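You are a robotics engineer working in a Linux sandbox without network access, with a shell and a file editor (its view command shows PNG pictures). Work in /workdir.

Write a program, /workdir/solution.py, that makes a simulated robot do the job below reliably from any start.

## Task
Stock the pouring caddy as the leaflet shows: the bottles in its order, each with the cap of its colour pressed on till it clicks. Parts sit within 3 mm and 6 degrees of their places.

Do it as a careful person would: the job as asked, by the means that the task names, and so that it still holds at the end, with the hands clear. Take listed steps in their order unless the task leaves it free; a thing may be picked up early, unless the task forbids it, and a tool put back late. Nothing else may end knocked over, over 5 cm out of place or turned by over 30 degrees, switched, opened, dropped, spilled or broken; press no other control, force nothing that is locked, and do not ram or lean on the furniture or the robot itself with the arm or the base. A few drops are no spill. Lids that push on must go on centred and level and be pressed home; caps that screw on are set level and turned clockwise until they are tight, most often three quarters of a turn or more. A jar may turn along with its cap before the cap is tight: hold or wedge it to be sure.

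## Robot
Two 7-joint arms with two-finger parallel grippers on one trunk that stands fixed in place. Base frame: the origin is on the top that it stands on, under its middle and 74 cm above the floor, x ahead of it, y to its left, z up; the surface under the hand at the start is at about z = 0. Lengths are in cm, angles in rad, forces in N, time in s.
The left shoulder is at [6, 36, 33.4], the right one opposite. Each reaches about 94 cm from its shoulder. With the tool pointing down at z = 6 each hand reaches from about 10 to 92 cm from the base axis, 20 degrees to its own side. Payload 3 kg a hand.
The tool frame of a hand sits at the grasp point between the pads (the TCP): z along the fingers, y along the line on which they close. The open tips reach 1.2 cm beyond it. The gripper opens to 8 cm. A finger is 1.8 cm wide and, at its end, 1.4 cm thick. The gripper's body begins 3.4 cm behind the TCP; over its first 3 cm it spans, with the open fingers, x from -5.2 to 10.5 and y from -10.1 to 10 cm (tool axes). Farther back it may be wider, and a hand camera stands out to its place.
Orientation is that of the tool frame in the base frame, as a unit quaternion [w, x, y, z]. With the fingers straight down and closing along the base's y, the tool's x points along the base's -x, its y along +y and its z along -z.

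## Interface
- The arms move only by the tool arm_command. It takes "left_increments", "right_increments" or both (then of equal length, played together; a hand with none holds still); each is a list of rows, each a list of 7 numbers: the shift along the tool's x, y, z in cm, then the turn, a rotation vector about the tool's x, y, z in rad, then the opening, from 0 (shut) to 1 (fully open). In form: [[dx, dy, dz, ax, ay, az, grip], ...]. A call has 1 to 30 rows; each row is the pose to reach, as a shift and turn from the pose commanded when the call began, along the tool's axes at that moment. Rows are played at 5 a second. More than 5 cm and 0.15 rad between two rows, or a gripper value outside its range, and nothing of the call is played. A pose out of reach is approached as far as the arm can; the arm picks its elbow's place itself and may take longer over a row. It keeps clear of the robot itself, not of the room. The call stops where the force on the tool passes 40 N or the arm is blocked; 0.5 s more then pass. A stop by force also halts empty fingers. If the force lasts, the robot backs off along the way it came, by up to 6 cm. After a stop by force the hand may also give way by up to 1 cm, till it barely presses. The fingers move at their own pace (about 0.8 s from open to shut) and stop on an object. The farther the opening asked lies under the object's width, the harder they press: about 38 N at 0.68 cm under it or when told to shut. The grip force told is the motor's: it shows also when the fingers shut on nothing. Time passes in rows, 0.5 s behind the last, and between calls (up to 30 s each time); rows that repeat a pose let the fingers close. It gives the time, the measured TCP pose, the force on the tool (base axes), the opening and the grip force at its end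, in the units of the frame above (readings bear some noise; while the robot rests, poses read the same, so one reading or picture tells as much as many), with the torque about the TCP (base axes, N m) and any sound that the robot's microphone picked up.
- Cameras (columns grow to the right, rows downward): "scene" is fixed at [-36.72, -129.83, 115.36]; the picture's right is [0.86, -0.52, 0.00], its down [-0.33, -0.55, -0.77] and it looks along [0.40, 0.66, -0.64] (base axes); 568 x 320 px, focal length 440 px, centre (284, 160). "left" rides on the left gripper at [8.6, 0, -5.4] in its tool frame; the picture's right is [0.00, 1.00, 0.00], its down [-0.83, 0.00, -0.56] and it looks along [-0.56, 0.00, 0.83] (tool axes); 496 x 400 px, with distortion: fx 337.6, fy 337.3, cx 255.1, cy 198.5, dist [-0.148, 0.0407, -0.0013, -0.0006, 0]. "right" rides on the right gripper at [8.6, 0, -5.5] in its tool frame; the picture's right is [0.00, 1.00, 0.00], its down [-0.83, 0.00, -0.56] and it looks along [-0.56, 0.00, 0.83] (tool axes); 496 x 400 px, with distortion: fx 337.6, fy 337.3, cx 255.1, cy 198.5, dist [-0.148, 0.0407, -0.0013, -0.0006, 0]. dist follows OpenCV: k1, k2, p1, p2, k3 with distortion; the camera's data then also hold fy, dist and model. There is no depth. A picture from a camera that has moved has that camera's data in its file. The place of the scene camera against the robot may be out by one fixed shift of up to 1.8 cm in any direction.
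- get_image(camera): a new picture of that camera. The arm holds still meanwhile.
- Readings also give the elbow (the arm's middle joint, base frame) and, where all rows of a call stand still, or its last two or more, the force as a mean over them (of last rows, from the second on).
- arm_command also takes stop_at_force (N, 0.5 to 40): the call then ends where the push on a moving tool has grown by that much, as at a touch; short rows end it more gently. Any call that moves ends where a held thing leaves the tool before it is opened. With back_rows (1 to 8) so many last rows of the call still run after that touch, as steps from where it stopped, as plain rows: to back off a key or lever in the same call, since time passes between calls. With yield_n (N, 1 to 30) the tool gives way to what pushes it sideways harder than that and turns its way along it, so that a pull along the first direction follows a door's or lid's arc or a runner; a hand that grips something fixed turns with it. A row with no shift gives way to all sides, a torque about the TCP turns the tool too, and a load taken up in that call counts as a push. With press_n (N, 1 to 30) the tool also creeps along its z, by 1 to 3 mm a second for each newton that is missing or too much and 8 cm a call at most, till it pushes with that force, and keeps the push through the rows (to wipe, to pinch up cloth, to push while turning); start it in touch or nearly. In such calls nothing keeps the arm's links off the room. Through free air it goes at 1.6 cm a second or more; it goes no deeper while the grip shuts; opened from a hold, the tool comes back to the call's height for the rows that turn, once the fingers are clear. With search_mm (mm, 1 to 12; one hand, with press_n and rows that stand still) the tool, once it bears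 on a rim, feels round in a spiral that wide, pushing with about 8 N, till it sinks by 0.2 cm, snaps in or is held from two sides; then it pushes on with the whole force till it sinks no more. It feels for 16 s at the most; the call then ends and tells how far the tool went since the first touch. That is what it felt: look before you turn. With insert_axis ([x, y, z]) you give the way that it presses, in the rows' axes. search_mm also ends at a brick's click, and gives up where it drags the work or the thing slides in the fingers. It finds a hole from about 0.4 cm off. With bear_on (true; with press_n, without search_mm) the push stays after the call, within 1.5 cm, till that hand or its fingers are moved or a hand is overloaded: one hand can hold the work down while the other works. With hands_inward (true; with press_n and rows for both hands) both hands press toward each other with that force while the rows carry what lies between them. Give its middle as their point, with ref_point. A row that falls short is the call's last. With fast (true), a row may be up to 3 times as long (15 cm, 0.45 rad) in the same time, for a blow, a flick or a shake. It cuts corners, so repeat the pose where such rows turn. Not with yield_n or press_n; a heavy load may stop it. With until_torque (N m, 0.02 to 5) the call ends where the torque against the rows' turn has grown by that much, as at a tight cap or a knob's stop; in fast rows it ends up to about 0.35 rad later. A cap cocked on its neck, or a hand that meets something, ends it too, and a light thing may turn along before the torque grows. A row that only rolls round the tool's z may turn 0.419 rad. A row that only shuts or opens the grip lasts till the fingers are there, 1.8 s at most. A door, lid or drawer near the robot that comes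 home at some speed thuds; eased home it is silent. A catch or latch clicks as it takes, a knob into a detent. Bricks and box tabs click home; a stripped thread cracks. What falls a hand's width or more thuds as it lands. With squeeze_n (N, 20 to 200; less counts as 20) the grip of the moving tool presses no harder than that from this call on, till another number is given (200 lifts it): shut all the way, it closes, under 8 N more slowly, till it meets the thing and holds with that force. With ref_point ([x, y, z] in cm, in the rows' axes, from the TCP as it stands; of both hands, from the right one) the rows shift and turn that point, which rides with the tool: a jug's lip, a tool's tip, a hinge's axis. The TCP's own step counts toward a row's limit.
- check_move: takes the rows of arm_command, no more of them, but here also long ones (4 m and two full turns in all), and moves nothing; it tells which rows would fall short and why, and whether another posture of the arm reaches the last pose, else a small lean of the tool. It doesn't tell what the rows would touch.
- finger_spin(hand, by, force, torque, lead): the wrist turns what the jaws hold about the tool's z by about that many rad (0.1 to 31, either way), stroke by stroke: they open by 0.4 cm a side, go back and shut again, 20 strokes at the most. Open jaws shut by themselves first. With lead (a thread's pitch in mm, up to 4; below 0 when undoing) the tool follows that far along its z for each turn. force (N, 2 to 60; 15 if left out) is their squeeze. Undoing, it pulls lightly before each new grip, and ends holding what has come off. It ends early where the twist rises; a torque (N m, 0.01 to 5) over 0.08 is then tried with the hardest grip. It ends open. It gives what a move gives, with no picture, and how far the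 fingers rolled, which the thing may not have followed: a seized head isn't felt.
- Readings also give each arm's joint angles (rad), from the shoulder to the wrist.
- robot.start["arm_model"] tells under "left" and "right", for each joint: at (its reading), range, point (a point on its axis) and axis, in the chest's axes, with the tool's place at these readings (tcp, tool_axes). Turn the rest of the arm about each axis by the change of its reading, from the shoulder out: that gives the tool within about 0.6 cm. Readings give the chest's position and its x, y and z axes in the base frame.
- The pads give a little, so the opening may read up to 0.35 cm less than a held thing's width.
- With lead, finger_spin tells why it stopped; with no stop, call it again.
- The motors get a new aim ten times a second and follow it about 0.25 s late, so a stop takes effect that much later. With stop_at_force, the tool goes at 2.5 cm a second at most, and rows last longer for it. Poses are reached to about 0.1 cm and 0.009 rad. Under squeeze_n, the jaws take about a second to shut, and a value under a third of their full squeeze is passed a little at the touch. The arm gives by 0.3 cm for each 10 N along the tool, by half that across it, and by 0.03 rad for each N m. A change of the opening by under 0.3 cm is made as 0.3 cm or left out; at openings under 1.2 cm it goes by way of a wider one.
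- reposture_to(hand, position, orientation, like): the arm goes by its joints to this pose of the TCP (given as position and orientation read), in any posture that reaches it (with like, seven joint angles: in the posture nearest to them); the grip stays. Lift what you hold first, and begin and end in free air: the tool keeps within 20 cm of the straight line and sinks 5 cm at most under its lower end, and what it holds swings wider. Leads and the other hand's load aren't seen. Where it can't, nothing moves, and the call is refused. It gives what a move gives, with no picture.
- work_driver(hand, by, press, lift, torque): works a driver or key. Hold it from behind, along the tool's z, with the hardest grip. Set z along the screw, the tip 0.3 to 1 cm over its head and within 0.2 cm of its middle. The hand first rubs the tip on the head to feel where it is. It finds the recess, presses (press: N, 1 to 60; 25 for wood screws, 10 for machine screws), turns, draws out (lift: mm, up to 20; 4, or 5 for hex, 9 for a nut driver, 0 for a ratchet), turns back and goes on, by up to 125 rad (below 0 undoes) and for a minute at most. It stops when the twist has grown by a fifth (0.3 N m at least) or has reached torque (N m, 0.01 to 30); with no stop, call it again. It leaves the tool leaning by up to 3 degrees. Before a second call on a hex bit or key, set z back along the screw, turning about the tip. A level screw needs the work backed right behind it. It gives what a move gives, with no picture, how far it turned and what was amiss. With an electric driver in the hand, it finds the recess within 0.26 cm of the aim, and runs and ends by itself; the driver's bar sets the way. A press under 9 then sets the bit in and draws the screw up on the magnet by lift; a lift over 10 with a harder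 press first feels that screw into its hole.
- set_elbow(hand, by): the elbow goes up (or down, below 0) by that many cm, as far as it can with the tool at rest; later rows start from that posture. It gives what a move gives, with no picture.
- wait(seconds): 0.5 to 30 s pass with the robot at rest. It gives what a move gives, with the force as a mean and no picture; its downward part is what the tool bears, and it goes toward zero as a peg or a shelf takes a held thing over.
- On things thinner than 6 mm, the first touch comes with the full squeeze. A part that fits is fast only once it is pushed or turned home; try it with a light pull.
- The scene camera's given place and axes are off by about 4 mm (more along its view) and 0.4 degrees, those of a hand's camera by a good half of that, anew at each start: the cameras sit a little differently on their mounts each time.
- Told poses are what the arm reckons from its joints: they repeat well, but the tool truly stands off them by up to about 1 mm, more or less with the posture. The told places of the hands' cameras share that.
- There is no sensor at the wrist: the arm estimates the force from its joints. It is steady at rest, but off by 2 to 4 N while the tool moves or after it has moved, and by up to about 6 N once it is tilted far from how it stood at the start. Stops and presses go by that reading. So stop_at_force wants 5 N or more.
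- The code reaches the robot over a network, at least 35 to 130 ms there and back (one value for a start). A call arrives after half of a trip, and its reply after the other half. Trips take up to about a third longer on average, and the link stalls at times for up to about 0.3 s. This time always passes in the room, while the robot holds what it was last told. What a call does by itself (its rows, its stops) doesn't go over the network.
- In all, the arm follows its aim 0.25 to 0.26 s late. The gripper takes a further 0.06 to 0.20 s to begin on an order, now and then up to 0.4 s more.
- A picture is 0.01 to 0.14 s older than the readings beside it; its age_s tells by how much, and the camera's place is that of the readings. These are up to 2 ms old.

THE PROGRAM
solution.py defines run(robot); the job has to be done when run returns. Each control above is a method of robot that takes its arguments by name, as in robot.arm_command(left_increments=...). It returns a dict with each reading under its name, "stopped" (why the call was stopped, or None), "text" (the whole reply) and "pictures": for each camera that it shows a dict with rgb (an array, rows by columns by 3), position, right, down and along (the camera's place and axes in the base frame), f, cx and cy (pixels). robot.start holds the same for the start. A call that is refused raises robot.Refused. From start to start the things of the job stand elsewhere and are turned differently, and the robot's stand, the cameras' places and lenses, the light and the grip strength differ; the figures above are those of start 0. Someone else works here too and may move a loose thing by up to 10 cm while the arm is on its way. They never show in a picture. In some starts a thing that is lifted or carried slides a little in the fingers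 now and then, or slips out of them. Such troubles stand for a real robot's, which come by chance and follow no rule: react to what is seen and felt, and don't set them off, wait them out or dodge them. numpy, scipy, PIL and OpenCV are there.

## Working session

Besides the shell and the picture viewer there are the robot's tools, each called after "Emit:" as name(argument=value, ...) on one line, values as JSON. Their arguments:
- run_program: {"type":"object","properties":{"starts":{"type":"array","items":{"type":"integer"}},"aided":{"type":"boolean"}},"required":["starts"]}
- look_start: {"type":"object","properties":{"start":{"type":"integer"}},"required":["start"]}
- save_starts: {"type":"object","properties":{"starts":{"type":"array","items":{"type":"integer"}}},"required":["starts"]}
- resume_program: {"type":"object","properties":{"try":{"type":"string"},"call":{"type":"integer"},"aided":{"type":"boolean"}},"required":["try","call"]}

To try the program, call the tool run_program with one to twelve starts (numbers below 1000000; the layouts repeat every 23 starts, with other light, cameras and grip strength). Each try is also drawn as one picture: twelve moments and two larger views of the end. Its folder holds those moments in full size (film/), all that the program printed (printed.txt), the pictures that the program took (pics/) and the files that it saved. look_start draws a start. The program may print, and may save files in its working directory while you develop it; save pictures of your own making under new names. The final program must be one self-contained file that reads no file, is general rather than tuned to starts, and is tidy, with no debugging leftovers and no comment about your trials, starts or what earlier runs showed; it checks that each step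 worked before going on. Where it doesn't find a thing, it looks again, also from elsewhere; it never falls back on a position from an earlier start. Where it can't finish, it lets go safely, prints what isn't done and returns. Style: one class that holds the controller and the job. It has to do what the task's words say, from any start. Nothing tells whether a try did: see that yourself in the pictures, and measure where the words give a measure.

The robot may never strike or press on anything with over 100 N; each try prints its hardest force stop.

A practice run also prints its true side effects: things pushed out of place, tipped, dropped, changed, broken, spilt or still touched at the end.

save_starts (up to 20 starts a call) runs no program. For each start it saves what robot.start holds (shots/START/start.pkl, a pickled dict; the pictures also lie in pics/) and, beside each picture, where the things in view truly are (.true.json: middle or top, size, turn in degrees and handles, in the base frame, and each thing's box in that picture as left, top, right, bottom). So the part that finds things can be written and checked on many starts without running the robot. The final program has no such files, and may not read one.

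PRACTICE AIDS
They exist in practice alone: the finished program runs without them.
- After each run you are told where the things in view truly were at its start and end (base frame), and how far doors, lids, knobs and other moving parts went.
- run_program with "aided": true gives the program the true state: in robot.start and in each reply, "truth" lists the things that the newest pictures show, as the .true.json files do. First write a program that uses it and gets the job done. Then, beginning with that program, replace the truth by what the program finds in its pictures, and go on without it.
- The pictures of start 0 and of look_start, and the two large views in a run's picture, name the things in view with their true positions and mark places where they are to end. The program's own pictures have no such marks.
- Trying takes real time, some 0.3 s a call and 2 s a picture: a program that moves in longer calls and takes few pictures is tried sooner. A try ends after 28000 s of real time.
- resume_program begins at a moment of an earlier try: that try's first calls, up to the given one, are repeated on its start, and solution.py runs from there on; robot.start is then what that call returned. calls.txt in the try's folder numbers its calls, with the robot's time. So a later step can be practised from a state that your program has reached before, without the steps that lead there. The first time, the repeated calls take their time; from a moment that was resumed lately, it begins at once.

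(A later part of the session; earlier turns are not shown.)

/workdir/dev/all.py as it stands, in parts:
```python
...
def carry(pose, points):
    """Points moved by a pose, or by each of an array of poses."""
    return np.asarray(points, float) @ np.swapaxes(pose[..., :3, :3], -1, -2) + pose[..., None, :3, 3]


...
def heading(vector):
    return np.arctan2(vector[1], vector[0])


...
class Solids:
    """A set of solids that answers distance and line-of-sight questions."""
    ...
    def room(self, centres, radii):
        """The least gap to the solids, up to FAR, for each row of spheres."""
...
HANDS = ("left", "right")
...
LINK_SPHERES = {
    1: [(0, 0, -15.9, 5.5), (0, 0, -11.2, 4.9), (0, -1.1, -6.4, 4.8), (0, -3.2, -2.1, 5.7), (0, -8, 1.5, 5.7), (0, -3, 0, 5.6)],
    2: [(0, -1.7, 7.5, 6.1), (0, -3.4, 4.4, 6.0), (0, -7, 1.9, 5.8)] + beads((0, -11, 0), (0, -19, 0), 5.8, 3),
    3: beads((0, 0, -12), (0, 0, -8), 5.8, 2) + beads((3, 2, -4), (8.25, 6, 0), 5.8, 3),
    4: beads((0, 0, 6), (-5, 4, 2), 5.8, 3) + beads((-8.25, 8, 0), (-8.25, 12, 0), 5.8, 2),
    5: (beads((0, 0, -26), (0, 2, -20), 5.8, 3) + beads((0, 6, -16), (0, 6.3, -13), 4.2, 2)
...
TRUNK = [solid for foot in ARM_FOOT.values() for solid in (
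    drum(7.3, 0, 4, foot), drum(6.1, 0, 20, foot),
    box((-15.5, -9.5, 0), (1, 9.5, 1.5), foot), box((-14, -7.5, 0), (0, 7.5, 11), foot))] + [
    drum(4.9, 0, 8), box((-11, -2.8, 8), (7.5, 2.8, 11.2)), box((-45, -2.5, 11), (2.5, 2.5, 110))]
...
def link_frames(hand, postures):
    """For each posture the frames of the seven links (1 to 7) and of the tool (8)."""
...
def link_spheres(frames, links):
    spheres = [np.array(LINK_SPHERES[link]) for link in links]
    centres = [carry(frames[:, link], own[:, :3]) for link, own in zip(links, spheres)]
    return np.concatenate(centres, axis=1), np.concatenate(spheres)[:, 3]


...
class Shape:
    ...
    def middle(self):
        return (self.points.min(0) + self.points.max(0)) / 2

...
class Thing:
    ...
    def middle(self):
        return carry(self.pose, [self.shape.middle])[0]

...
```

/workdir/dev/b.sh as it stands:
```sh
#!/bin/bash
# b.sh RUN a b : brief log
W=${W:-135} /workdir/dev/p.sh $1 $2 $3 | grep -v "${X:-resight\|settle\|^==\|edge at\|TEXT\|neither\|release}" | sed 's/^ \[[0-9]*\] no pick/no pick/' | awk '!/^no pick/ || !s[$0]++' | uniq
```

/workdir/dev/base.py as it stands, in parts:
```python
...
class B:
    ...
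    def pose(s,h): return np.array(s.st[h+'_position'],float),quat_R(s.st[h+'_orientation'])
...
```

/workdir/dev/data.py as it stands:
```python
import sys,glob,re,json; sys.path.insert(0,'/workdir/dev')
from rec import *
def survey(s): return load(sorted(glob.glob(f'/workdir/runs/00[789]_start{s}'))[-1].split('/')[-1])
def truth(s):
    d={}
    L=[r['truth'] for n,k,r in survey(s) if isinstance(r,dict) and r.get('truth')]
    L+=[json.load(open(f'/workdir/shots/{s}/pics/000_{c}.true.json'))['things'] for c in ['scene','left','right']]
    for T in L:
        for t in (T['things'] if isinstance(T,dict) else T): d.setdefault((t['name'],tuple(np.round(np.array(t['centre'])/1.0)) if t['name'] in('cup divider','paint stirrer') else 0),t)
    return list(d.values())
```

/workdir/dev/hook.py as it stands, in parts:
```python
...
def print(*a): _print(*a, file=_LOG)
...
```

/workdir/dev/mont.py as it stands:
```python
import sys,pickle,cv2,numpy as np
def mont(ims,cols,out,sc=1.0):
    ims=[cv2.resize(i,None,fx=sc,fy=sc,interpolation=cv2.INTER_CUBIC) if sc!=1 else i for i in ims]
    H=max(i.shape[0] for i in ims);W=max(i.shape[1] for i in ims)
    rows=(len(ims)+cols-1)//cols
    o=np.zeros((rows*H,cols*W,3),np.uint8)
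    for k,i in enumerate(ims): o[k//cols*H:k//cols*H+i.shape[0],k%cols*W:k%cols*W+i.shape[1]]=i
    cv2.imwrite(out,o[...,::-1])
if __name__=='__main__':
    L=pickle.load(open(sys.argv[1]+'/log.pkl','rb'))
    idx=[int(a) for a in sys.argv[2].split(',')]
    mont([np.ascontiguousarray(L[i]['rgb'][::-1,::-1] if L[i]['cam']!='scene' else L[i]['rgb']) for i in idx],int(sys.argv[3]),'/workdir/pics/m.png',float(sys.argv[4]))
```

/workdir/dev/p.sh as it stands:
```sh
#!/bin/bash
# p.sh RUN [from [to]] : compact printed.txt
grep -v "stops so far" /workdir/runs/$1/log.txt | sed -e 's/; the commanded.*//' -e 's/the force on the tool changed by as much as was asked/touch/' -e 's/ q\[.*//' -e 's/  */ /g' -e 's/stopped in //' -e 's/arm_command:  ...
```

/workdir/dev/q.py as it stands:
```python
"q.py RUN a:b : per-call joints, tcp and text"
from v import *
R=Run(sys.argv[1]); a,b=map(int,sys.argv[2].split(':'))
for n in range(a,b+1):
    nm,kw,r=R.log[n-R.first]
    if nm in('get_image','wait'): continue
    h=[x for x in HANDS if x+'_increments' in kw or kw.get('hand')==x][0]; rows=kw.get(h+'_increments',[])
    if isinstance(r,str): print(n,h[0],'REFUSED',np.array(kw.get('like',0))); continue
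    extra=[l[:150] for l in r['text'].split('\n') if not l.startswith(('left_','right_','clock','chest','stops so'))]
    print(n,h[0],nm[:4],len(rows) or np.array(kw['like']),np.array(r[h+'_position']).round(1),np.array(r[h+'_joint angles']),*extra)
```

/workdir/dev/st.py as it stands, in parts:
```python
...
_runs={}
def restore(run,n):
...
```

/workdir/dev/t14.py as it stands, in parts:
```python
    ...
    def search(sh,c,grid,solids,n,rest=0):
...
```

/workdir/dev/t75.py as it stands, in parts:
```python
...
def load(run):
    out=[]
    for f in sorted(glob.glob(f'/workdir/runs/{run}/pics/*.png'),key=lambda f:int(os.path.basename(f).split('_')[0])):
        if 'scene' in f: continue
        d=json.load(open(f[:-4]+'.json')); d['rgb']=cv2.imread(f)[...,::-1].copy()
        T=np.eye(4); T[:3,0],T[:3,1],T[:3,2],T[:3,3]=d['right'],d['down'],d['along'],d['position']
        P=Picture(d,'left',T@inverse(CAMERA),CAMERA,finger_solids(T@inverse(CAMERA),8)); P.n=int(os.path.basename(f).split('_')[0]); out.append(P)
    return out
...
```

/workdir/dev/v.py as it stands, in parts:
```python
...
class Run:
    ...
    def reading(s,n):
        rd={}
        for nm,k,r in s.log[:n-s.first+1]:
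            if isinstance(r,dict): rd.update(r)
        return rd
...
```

```bash
cd /workdir/dev; export OMP_NUM_THREADS=1 OPENBLAS_NUM_THREADS=1; W=190 X="settle\|TEXT\|neither" ./b.sh 022_start24 185 270 | head -24; python3 q.py 022_start24 192:207 | sed 's/[a-z]* joints allow.*\]//' | cut -c1-230; cat > t80.py <<'E'
from st import *
c=restore('022_start24',204); R=_runs['022_start24'] if '_runs' in dir() else Run('022_start24')
rd=R.reading(205); q=np.array(rd['left_joint angles']); F=link_frames('left',q)
ce,ra=link_spheres(F,range(2,7))
for name,S in [(str(t),t.solids) for t in c.things if t.pose is not None]+[('room%d'%i,[s]) for i,s in enumerate(c.room_solids)]+[('trunk',TRUNK)]:
    g=Solids(S).room(ce[0][:,None],ra[:,None])
    if g.min()<5: print(name,g.min().round(1),ce[0][g.argmin()])
print(F[0,[4,5,8],:3,3], c.leaflet.pose[:3,3], heading(c.leaflet.pose[:3,0]))
for s in c.room_solids: print(s.pose[:3,3],s.half)
E
python3 t80.py
```

```text
 [189] seated blue bottle True [0.18 0.17 0.08] [0.05 -0.08 -0. -0.37 -0.23 -0. ] blue bottle err [0.05 -0.06 0. ] tilt 0
== [189] t=254 real=264 green cap
 [192] resight green cap 0.56 d [0. -0.29 -0.07 -3.01 0. -0. ]
 [192] face green cap [0. -0.16] lean 90 -> 90 
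 [192] pick green cap [54.23 -30.88 0.85] left lean 43 w2.8 cost 8.3
 [197] resight green cap 0.34 d [0. 0.14 0.14 -0.54 0. -0. ]
 [198] SHORT [0.89 0.36 -0.56 -0.01 0.01 -0. ] [1.06 1.1 -0.1 1.22 -1.08 0.49 -1.43]
green cap: the left arm falls short
 [199] SHORT [-0.77 -0.32 0.63 0.01 -0.01 0.01] [1.03 0.89 -0.05 1.37 -1.03 0.55 -1.54]
== [200] t=272 real=281 green cap
 [200] pick green cap [54.17 -30.69 0.85] left lean 46 w2.8 cost 8.5
 [204] resight green cap 0.35 d [0. -0.03 -0. -0.46 -0. -0. ]
 [205] STOP row 8 (left hand): the arm was blocked (forearm on something outside)
green cap: row 8 (left hand): the arm was blocked (forearm on something outside)
 [206] STOP row 2 (left hand): the arm was blocked (forearm on something outside)
== [207] t=284 real=293 green cap
 [207] pick green cap [54.16 -30.71 0.85] left lean 27 w2.8 cost 8.2
 [210] resight green cap 0.46 d [0. -0.01 0.11 -2.19 0. -0. ]
 [213] resight green cap 0.41 d [0. -0.04 -0.07 -0.14 0. -0. ]
 [216] put stopover [28.8 37.49 0.85] cost 12.2
 [222] aim [0.11 0.31 0.35] gap 1.63 dgrip [0. 0. -0.] [0. 0. -0.] dhost None 
 [225] aim [0.1 0.18 0.18] gap 1.63 dgrip [0. 0. -0.] [0. 0. -0.] dhost None 
 [227] STOP row 5 (left hand): touch
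 [227] release at [-6.61 24.51 -8.24] F [-3.2 1.3 -0.1]
193 l repo [ 1.1   0.76 -0.14  1.36 -0.24  0.63 -1.01] [ 51.7 -31.   22.4] [ 1.12  0.77 -0.16  1.36 -0.21  0.63 -1.03]
194 l repo [ 1.05  0.84 -0.01  1.14 -0.75  0.5  -1.76] [ 51.4 -38.8  30.2] [ 1.05  0.84 -0.01  1.13 -0.75  0.5  -1.76]
195 l repo [ 1.05  0.89 -0.07  1.36 -1.    0.57 -1.56] [ 52.5 -30.5  14.5] [ 1.04  0.89 -0.05  1.35 -1.01  0.57 -1.55]
198 l arm_ 8 [ 52.7 -30.7   4.5] [ 1.06  1.1  -0.1   1.22 -1.08  0.49 -1.43]  the left forearm leant on something, up to 30 N
199 l arm_ 10 [ 52.5 -30.2  13.5] [ 1.03  0.89 -0.05  1.37 -1.03  0.55 -1.54]  the left forearm leant on something, up to 30 N
200 l arm_ 1 [ 52.5 -30.2  13.5] [ 1.04  0.89 -0.05  1.36 -1.03  0.55 -1.54] 
201 l repo [ 1.21  0.79 -0.5   1.07 -0.62  0.06 -2.1 ] [ 57.  -37.1  49.3] [ 1.19  0.79 -0.46  1.06 -0.66  0.08 -2.09]
202 l repo [ 1.35  0.91 -0.49  1.47 -0.66  0.31 -1.71] [ 52.1 -30.   14.4] [ 1.35  0.91 -0.48  1.47 -0.68  0.3  -1.7 ]
205 l arm_ 8 [ 52.4 -30.5   7.3] [ 1.33  1.09 -0.5   1.37 -0.68  0.24 -1.61]  the left forearm leant on something, up to 39 N hardest press of base, trunk or arm so far: 37 N stopped in row 8 (left hand): the arm was blocked (fore
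206 l arm_ 7 [ 52.4 -30.5   7.3] [ 1.34  1.08 -0.51  1.37 -0.68  0.24 -1.61]  the left forearm leant on something, up to 20 N hardest press of base, trunk or arm so far: 37 N stopped in row 2 (left hand): the arm was blocked (fore
207 l arm_ 1 [ 52.4 -30.5   7.2] [ 1.34  1.08 -0.5   1.37 -0.68  0.24 -1.61]  the left forearm leant on something, up to 5 N hardest press of base, trunk or arm so far: 37 N
trunk 4.2 [12.4   3.93 39.17]
[[ 17.19   6.47  41.73]
 [ 40.77 -17.37  21.28]
 [ 52.46 -30.52   7.24]] [54.   -2.51  0.  ] 0.0
[137.4   0.  100. ] [ 62.6 200.  100. ]
[124.5  128.34 100.  ] [ 75.5   71.66 100.  ]
[ 50. 151. 100.] [150.  49. 100.]
[ 124.5  -135.26  100.  ] [ 75.5   64.74 100.  ]
[  50. -151.  100.] [150.  49. 100.]
[ 28.2  -67.91   3.  ] [5.4 2.6 3. ]
[ 27.4  -57.91   3.  ] [3.8 3.8 3. ]
[ 38.   -59.11   3.  ] [2.6 2.4 3. ]
```

View /workdir/runs/022_start24/pics/000_scene.png

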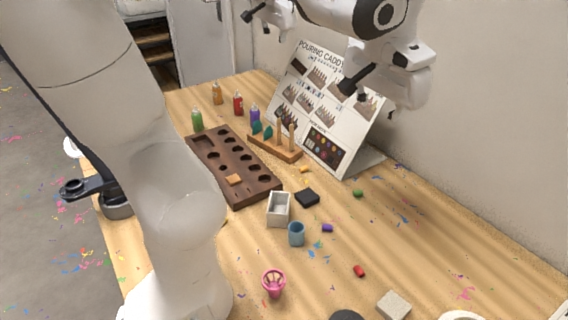

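```bash
cd /workdir/dev; export OMP_NUM_THREADS=1 OPENBLAS_NUM_THREADS=1; cat > t81.py <<'E'
from v import *
import re
for d in sorted(glob.glob('/workdir/runs/02[0-9]_start*')+glob.glob('/workdir/runs/01[4678]_start*')):
    if not os.path.exists(d+'/rec.pkl'): continue
    D=pickle.load(open(d+'/rec.pkl','rb')); log=D['log']; last=-9
    for n,(nm,kw,r) in enumerate(log):
        if isinstance(r,dict) and (m:=re.search(r'the (left|right) ([a-z ]+) leant on ([a-z ]+), up to (\d+) N',r.get('text') or '')):
            if n-last>2:
                h=m.group(1); q=np.array(r[h+'_joint angles']); F=link_frames(h,q)[0]
                print(os.path.basename(d),n+D['first'],nm[:3],h[0],m.group(2),m.group(3),m.group(4),q.round(1),'elb',F[4,:3,3].round(),'wr',F[5,:3,3].round(),'tcp',F[8,:3,3].round())
            last=n
E
python3 t81.py | sed 's/  */ /g;s/\[ /[/g;s/\. / /g;s/\.\]/]/g' | cut -c1-170
```

```text
014_start10 362 arm l forearm something 19 [-0.4 1.1 1.1 2.7 2.4 -0.4 -1.3] elb [36 42 45] wr [26 12 22] tcp [11 12 5]
014_start10 393 arm l forearm something 29 [-0.4 1.1 1.2 2.7 2.4 -0.4 -1.2] elb [36 41 45] wr [25 11 23] tcp [10 12 6]
014_start10 422 arm l forearm something 34 [-0.4 1.1 1.2 2.7 2.4 -0.4 -1.2] elb [36 41 45] wr [25 11 23] tcp [10 12 6]
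014_start10 449 arm l forearm something 30 [-0.4 1.1 1.2 2.7 2.4 -0.4 -1.3] elb [36 41 46] wr [25 11 23] tcp [10 12 6]
014_start10 478 arm l forearm something 20 [-0.4 1.1 1.1 2.7 2.4 -0.4 -1.2] elb [36 42 44] wr [26 12 21] tcp [11 12 5]
014_start10 506 arm l forearm something 30 [-0.4 1.1 1.1 2.6 2.5 -0.4 -1.3] elb [36 42 45] wr [26 12 22] tcp [11 12 6]
014_start10 533 arm l forearm something 60 [-0.4 1.1 1.1 2.7 2.4 -0.4 -1.2] elb [36 42 44] wr [26 12 22] tcp [11 12 5]
014_start10 554 arm l forearm something 31 [-0.4 1.1 1.2 2.7 2.4 -0.4 -1.2] elb [36 41 45] wr [25 11 23] tcp [10 12 6]
014_start7 951 rep r upper arm something 15 [-1.3 -0.1 -0 1.9 -0 1.3 -0.8] elb [7 -41 66] wr [18 -79 65] tcp [21 -88 45]
022_start24 198 arm l forearm something 30 [1.1 1.1 -0.1 1.2 -1.1 0.5 -1.4] elb [22 9 40] wr [42 -19 20] tcp [53 -31 5]
022_start24 205 arm l forearm something 39 [1.3 1.1 -0.5 1.4 -0.7 0.2 -1.6] elb [17 6 42] wr [41 -17 21] tcp [52 -31 7]
```

```bash
cd /workdir/dev; export OMP_NUM_THREADS=1 OPENBLAS_NUM_THREADS=1; ls ../runs/022_start24/film; cat > t82.py <<'E'
from st import *
R=Run('022_start24'); c=restore('022_start24',204)
for n in (198,205):
  q=np.array(R.reading(n)['left_joint angles']); F=link_frames('left',q)
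  for l in (4,5,6):
    ce,ra=link_spheres(F,(l,)); print(n,l,' '.join(f'({x:.0f},{y:.0f},{z:.0f})r{r:.0f}' for (x,y,z),r in zip(ce[0],ra)))
for t in c.things:
    if t.pose is not None: print(t,t.middle.round(),end='; ')
E
python3 t82.py; cp ../runs/022_start24/film.png ../pics/m.png; python3 -c "
import cv2; a=cv2.imread('/workdir/pics/m.png'); print(a.shape)"
```

```text
00_0s.png
01_36s.png
02_92s.png
03_138s.png
04_193s.png
05_271s.png
06_421s.png
07_577s.png
08_713s.png
09_837s.png
10_1033s.png
11_1159s.png
198 4 (17,5,40)r6 (21,4,40)r6 (24,2,41)r6 (28,-1,41)r6 (30,-4,38)r6
198 5 (30,-4,38)r6 (32,-6,37)r6 (34,-8,35)r6 (39,-11,35)r4 (40,-13,33)r4 (42,-16,30)r3 (45,-19,29)r3 (44,-20,23)r5 (47,-22,25)r5
198 6 (42,-17,19)r5 (40,-24,20)r5 (41,-28,17)r5 (38,-27,20)r5 (36,-26,23)r5
205 4 (12,4,39)r6 (15,2,40)r6 (18,-0,41)r6 (23,-4,41)r6 (25,-5,39)r6
205 5 (25,-6,39)r6 (28,-7,37)r6 (30,-9,36)r6 (35,-11,36)r4 (37,-13,34)r4 (40,-14,32)r3 (43,-17,30)r3 (43,-18,24)r5 (47,-19,27)r5
205 6 (41,-16,20)r5 (39,-22,21)r5 (40,-27,20)r5 (38,-26,22)r5 (35,-24,25)r5
brown caddy [31. -0.  2.]; wood rack [47.  0.  1.]; white leaflet [61. -3.  0.]; green bottle [35. 13.  6.]; red bottle [35.  8.  6.]; yellow bottle [35.  2.  6.]; purple bottle [35. -3.  6.]; orange bottle [35. -9.  6.]; blue bottle [ 35. -14.   6.]; green cap [ 54. -31.   1.]; red cap [ 38. -49.   1.]; yellow cap [ 19. -20.   1.]; purple cap [ 40. -36.   1.]; orange cap [ 48. -14.   1.]; blue cap [ 15. -17.   1.]; white split cup [ 32. -26.   2.]; teal divider [45.  7.  4.]; teal divider [46.  2.  4.]; black canvas [ 42. -25.   1.]; pink strainer [ 20. -43.   3.]; sky measuring cup [ 32. -34.   2.]; birch stirrer [48. -2.  6.]; birch stirrer [49. -7.  6.]; (1000, 1280, 3)
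```

View /workdir/pics/m.png

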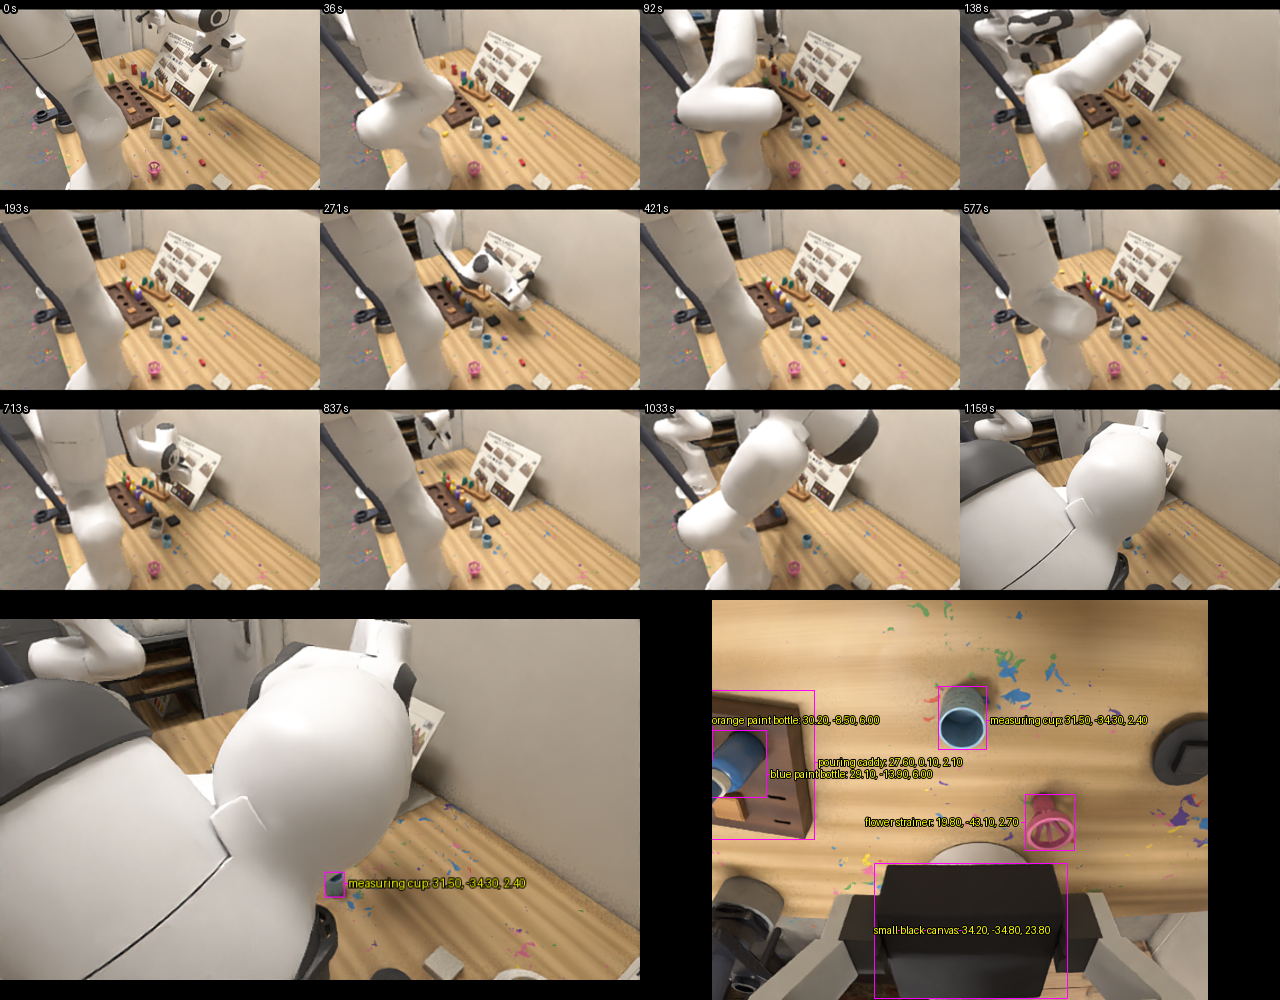

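```bash
cd /workdir/dev; export OMP_NUM_THREADS=1 OPENBLAS_NUM_THREADS=1; cat > t82.py <<'E'
from st import *
R=Run('022_start24'); d=R.log[0][2]['pictures']['scene']
for n in range(196,202): print(n,R.reading(n)['clock'])
q=np.array(R.reading(199)['left_joint angles']); F=link_frames('left',q)
im=cv2.imread(R.dir+'/film/05_271s.png'); S=3; k=im.shape[1]/568; im=cv2.resize(im,None,fx=S/k,fy=S/k,interpolation=cv2.INTER_CUBIC); raw=im.copy()
A=np.array([d['right'],d['down'],d['along']])
for l,col in zip((3,4,5,6),((255,0,0),(0,160,0),(0,0,255),(255,0,255))):
    ce,ra=link_spheres(F,(l,))
    for p,r in zip(ce[0],ra):
        x,y,z=A@(p-d['position']); cv2.circle(im,(int(S*(d['cx']+d['f']*x/z)),int(S*(d['cy']+d['f']*y/z))),int(S*d['f']*r/z),col,1)
cv2.imwrite('/workdir/pics/m.png',np.hstack([raw[:700,450:1250],im[:700,450:1250]]))
E
python3 t82.py
```

```text
196 266.3
197 266.3
198 268.5
199 271.3
200 272.5
201 276.8
```

View /workdir/pics/m.png

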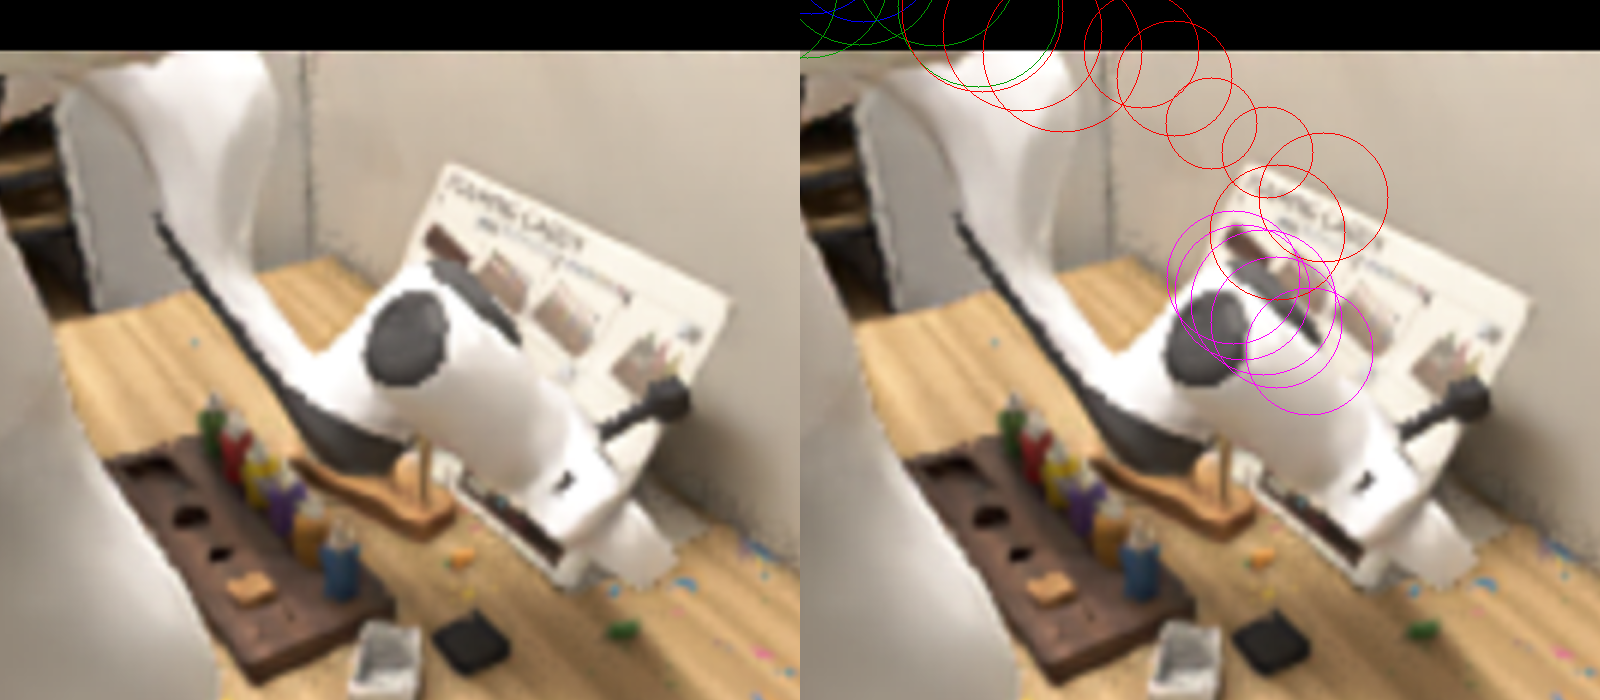

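```bash
cd /workdir/dev; export OMP_NUM_THREADS=1 OPENBLAS_NUM_THREADS=1; cat > t82.py <<'E'
from st import *
import re
def frame(R,f,S=1.5):
    d=R.log[0][2]['pictures']['scene']; t=int(re.search(r'_(\d+)s',f).group(1))
    clocks=np.array([r['clock'] if isinstance(r,dict) and 'clock' in r else -99 for _,_,r in R.log]); n=int(np.argmin(np.abs(clocks-t))); rd=R.reading(n+R.first)
    im=cv2.imread(f); k=im.shape[1]/568; top=(im.shape[0]-320*k)/2; im=cv2.resize(im,None,fx=S/k,fy=S/k,interpolation=cv2.INTER_CUBIC)
    A=np.array([d['right'],d['down'],d['along']]); seen={}
    for h in HANDS:
      F=link_frames(h,np.array(rd[h+'_joint angles']))
      for l,col in zip((1,2,3,4,5,6),((0,200,200),(200,200,0),(255,0,0),(0,160,0),(0,0,255),(255,0,255))):
        ce,ra=link_spheres(F,(l,))
        for p,r in zip(ce[0],ra):
            x,y,z=A@(p-d['position']); u,v=d['cx']+d['f']*x/z,d['cy']+d['f']*y/z
            if z>15: cv2.circle(im,(int(S*u),int(S*(v+top/k))),int(S*d['f']*r/z),col,1)
            if l==5: seen[h]=seen.get(h,0)+(z>15 and 0<u<568 and 0<v<320)
    return im,seen,abs(clocks[n]-t)
if __name__=='__main__':
  out={h:[] for h in HANDS}
  for d in sorted(glob.glob('/workdir/runs/022_start*')):
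    if not os.path.exists(d+'/rec.pkl'): continue
    R=Run(os.path.basename(d))
    for f in sorted(glob.glob(d+'/film/*.png')):
        im,seen,dt=frame(R,f,1.15)
        for h in HANDS:
            if seen[h]>=7 and dt<.6: out[h].append(im)
  print({h:len(v) for h,v in out.items()},im.shape)
  mont([i[...,::-1] for i in out['left'][:3]+out['right'][:3]],2,'/workdir/pics/m.png')
E
python3 t82.py
```

```text
{'left': 24, 'right': 17} (408, 653, 3)
```

View /workdir/pics/m.png

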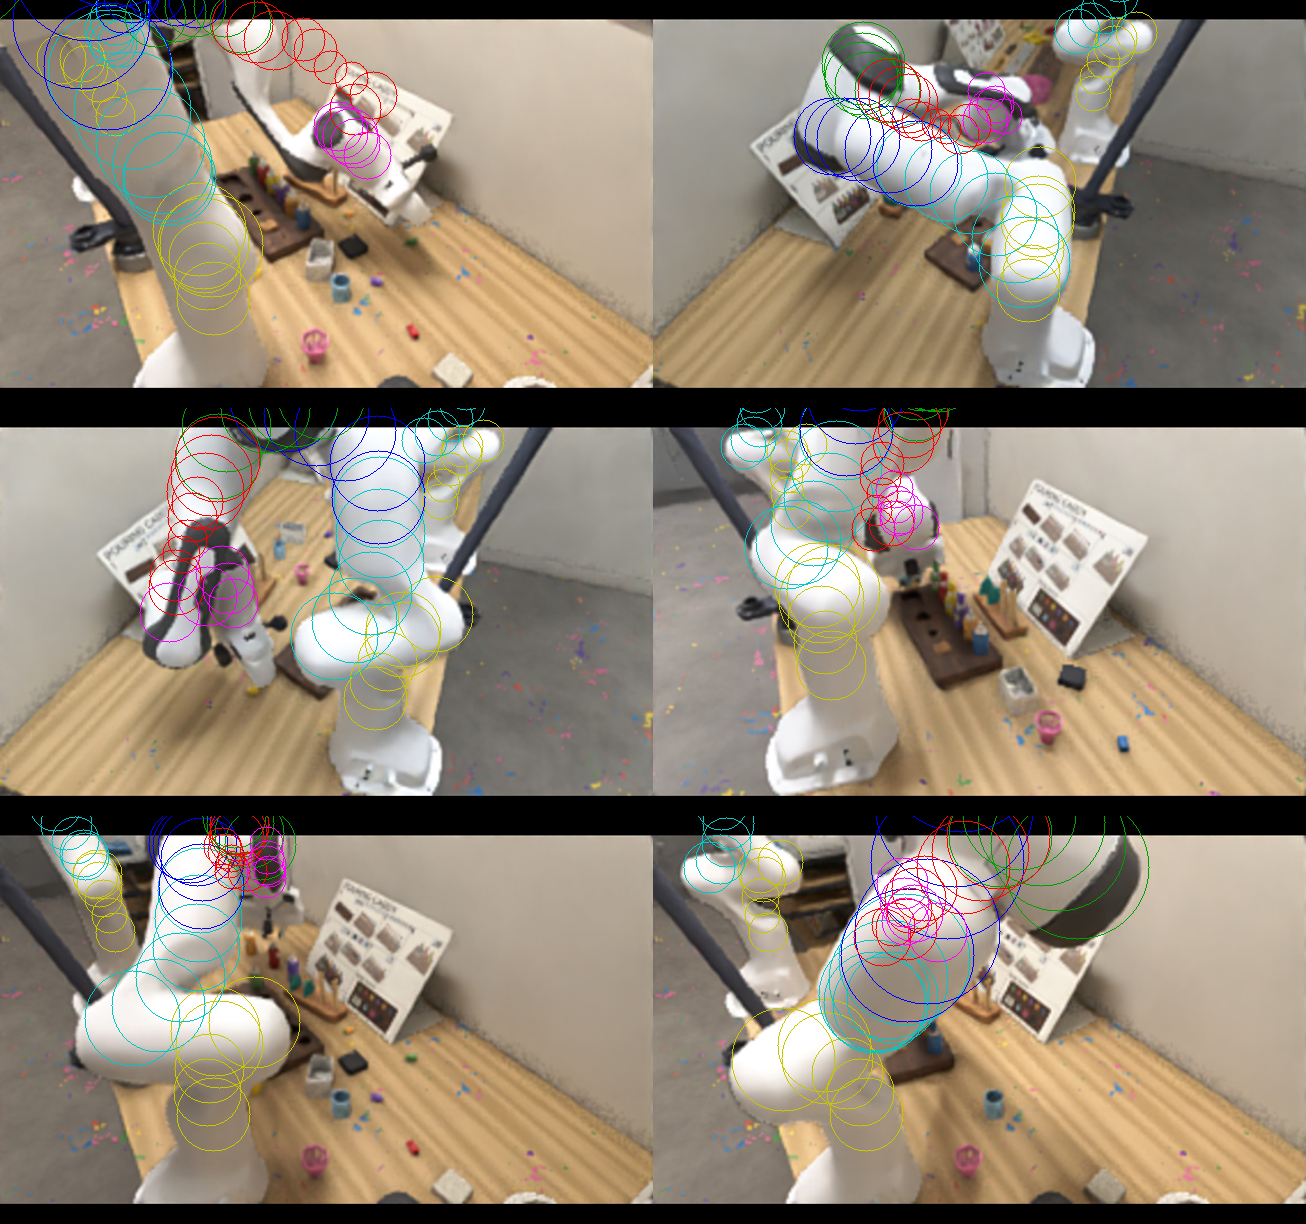

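```bash
cd /workdir/dev; export OMP_NUM_THREADS=1 OPENBLAS_NUM_THREADS=1; ls ../shots | tr '\n' ' '; cat > t83.py <<'E'
from lib import *
from mont import mont
out={h:[] for h in HANDS}
for f in sorted(glob.glob('/workdir/shots/*/start.pkl')):
    s=pickle.load(open(f,'rb')); d=s['pictures']['scene']; A=np.array([d['right'],d['down'],d['along']])
    for h in HANDS:
        S=2.5; raw=cv2.resize(np.uint8(d['rgb']),None,fx=S,fy=S,interpolation=cv2.INTER_CUBIC); im=raw.copy(); F=link_frames(h,np.array(s[h+'_joint angles'])); U=[]
        for l,col in zip((3,4,5,6),((0,0,255),(0,160,0),(255,0,0),(255,0,255))):
            ce,ra=link_spheres(F,(l,))
            for p,r in zip(ce[0],ra):
                x,y,z=A@(p-d['position']); u,v=d['cx']+d['f']*x/z,d['cy']+d['f']*y/z
                cv2.circle(im,(int(S*u),int(S*v)),int(S*d['f']*r/z),col,1)
                if l==5: U.append((u,v,z))
        U=np.array(U); ok=((U[:,0]>0)&(U[:,0]<568)&(U[:,1]>0)&(U[:,1]<320)).sum()
        c=(U[3:,:2].mean(0)*S).astype(int).clip(0,(1400,790)); cr=lambda i:cv2.copyMakeBorder(i,160,160,160,160,0)[c[1]:c[1]+320,c[0]:c[0]+320]
        out[h].append((ok+U[:,1].mean()/300,f.split('/')[-2],np.hstack([cr(raw),cr(im)])))
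for h in HANDS: out[h].sort(key=lambda o:-o[0]); print(h,[(round(o[0],1),o[1]) for o in out[h][:4]])
mont([o[2] for k in range(3) for o in (out['left'][k],out['right'][k])],2,'/workdir/pics/m.png')
E
python3 t83.py
```

```text
0 1 10 11 12 13 14 15 16 17 18 19 2 20 21 22 3 34 4 5 6 7 8 9 left [(np.float64(9.1), '19'), (np.float64(9.1), '34'), (np.float64(9.0), '13'), (np.float64(9.0), '3')]
right [(np.float64(9.3), '10'), (np.float64(9.2), '34'), (np.float64(9.2), '3'), (np.float64(9.2), '0')]
```

View /workdir/pics/m.png

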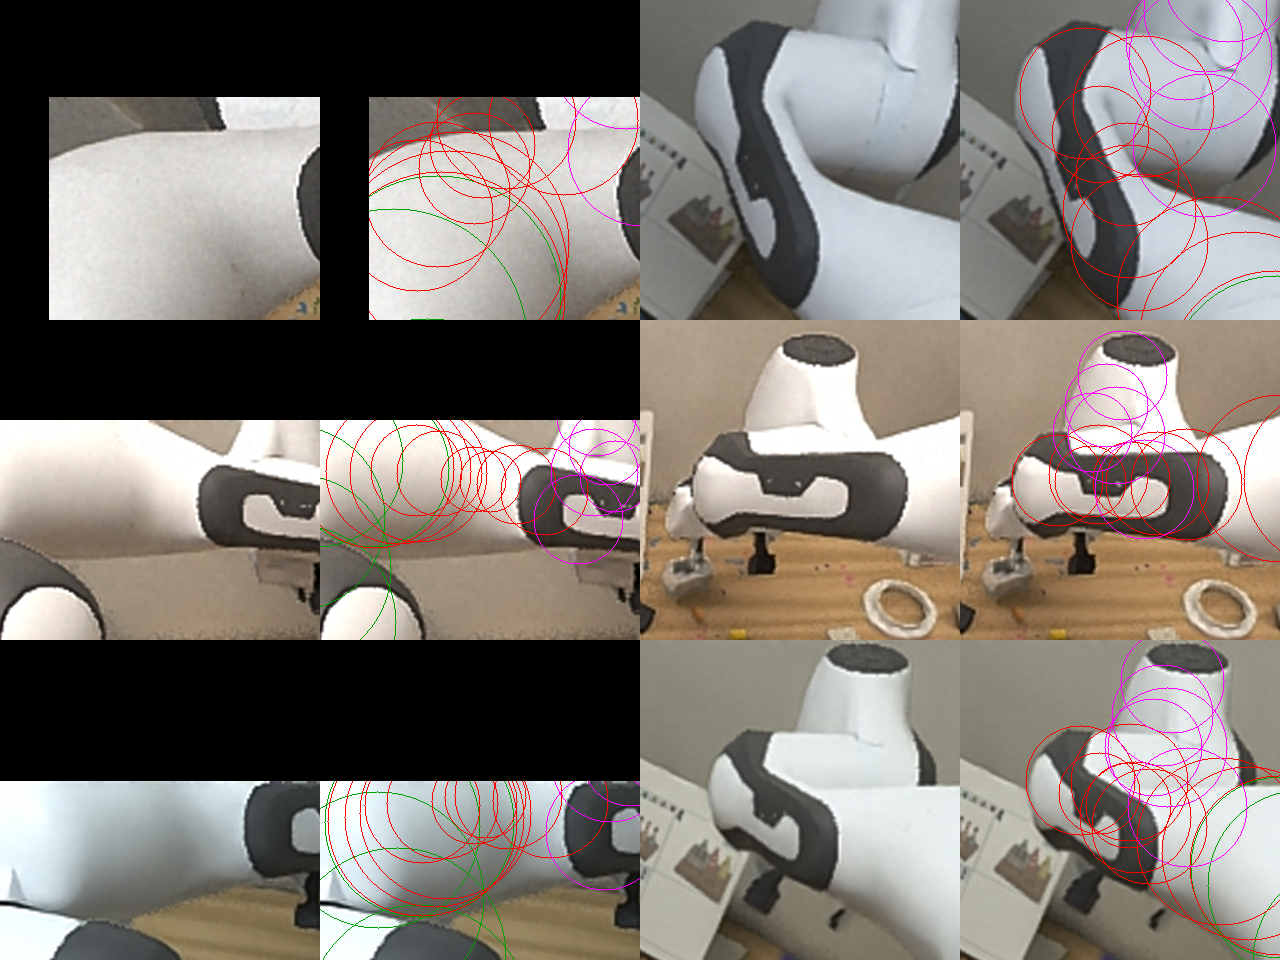

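```bash
cd /workdir/dev; export OMP_NUM_THREADS=1 OPENBLAS_NUM_THREADS=1; sed -i 's/out\[h\].append((ok+U\[:,1\].mean()\/300,/out[h].append((ok+U[:,1].mean()\/300+9*(d["position"][1]>0),/; s/^mont(.*/mont([o[2] for o in out["left"][:6]],2,"\/workdir\/pics\/m.png")/' t83.py; python3 t83.py
```

```text
left [(np.float64(18.1), '19'), (np.float64(18.0), '13'), (np.float64(17.1), '6'), (np.float64(16.1), '18')]
right [(np.float64(18.1), '7'), (np.float64(17.2), '19'), (np.float64(15.1), '18'), (np.float64(15.0), '13')]
```

View /workdir/pics/m.png

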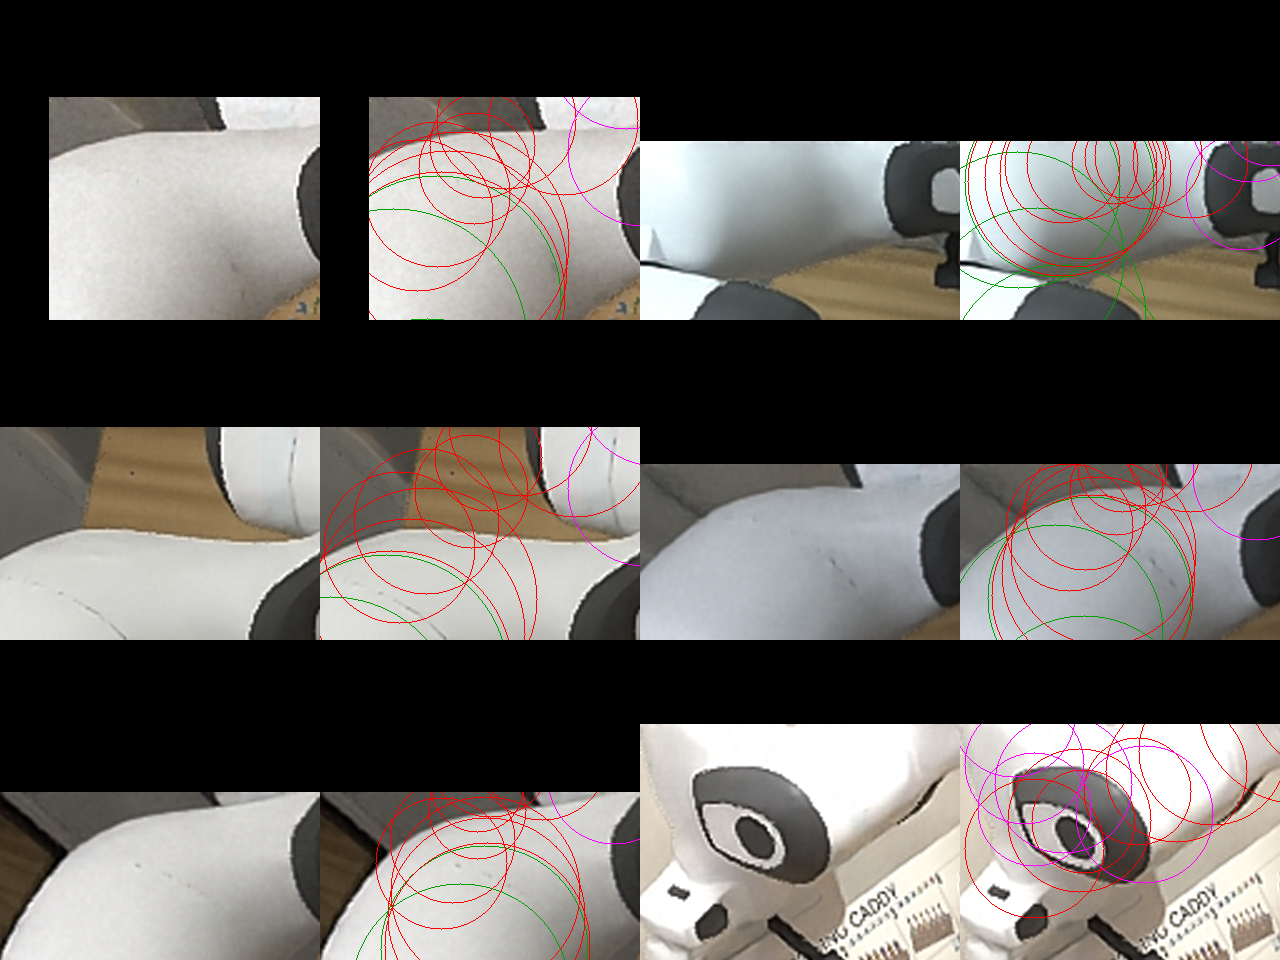

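```bash
cd /workdir/dev; export OMP_NUM_THREADS=1 OPENBLAS_NUM_THREADS=1; cat > t84.py <<'E'
from st import *
import re
def frame(R,f,mirror,S):
    d=R.log[0][2]['pictures']['scene']; t=int(re.search(r'_(\d+)s',f).group(1))
    clocks=np.array([r['clock'] if isinstance(r,dict) and 'clock' in r else -99 for _,_,r in R.log]); n=int(np.argmin(np.abs(clocks-t))); rd=R.reading(n+R.first)
    im=cv2.imread(f); k=im.shape[1]/568; top=(im.shape[0]-320*k)/2; im=cv2.resize(im,None,fx=S/k,fy=S/k,interpolation=cv2.INTER_CUBIC)
    A=np.array([d['right'],d['down'],d['along']]); seen=0; h='left'
    F=link_frames(h,np.array(rd[h+'_joint angles']))
    for l,col in zip((1,2,3,4,5,6),((0,200,200),(200,200,0),(255,0,0),(0,160,0),(0,0,255),(255,0,255))):
        for *p,r in LINK_SPHERES[l]:
            p=np.array(p,float)
            if mirror==1: p[1 if l%2 else 2]*=-1
            x,y,z=A@(carry(F[0,l],[p])[0]-d['position']); u,v=d['cx']+d['f']*x/z,d['cy']+d['f']*y/z
            if z>15 and mirror<2: cv2.circle(im,(int(S*u),int(S*(v+top/k))),int(S*d['f']*r/z),col,1)
            seen+=(z>15 and 0<u<568 and 0<v<320)
    return im,seen*(d['position'][1]>0),abs(clocks[n]-t)
out=[]
for d in sorted(glob.glob('/workdir/runs/02[12]_start*')):
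    if not os.path.exists(d+'/rec.pkl'): continue
    R=Run(os.path.basename(d))
    for f in sorted(glob.glob(d+'/film/*.png')):
        im,seen,dt=frame(R,f,1,1.15)
        if dt<.6: out.append((seen,R,f))
out.sort(key=lambda o:-o[0]); print([o[0] for o in out[:12]],im.shape,cv2.imread(f).shape)
mont([frame(R,f,m,1.3)[0][20:-20,130:680,::-1] for _,R,f in out[:6:2] for m in (2,0,1)],3,'/workdir/pics/m.png')
E
python3 t84.py
```

```text
[np.int64(36), np.int64(36), np.int64(36), np.int64(34), np.int64(34), np.int64(34), np.int64(32), np.int64(31), np.int64(31), np.int64(30), np.int64(30), np.int64(30)] (408, 653, 3) (400, 640, 3)
```

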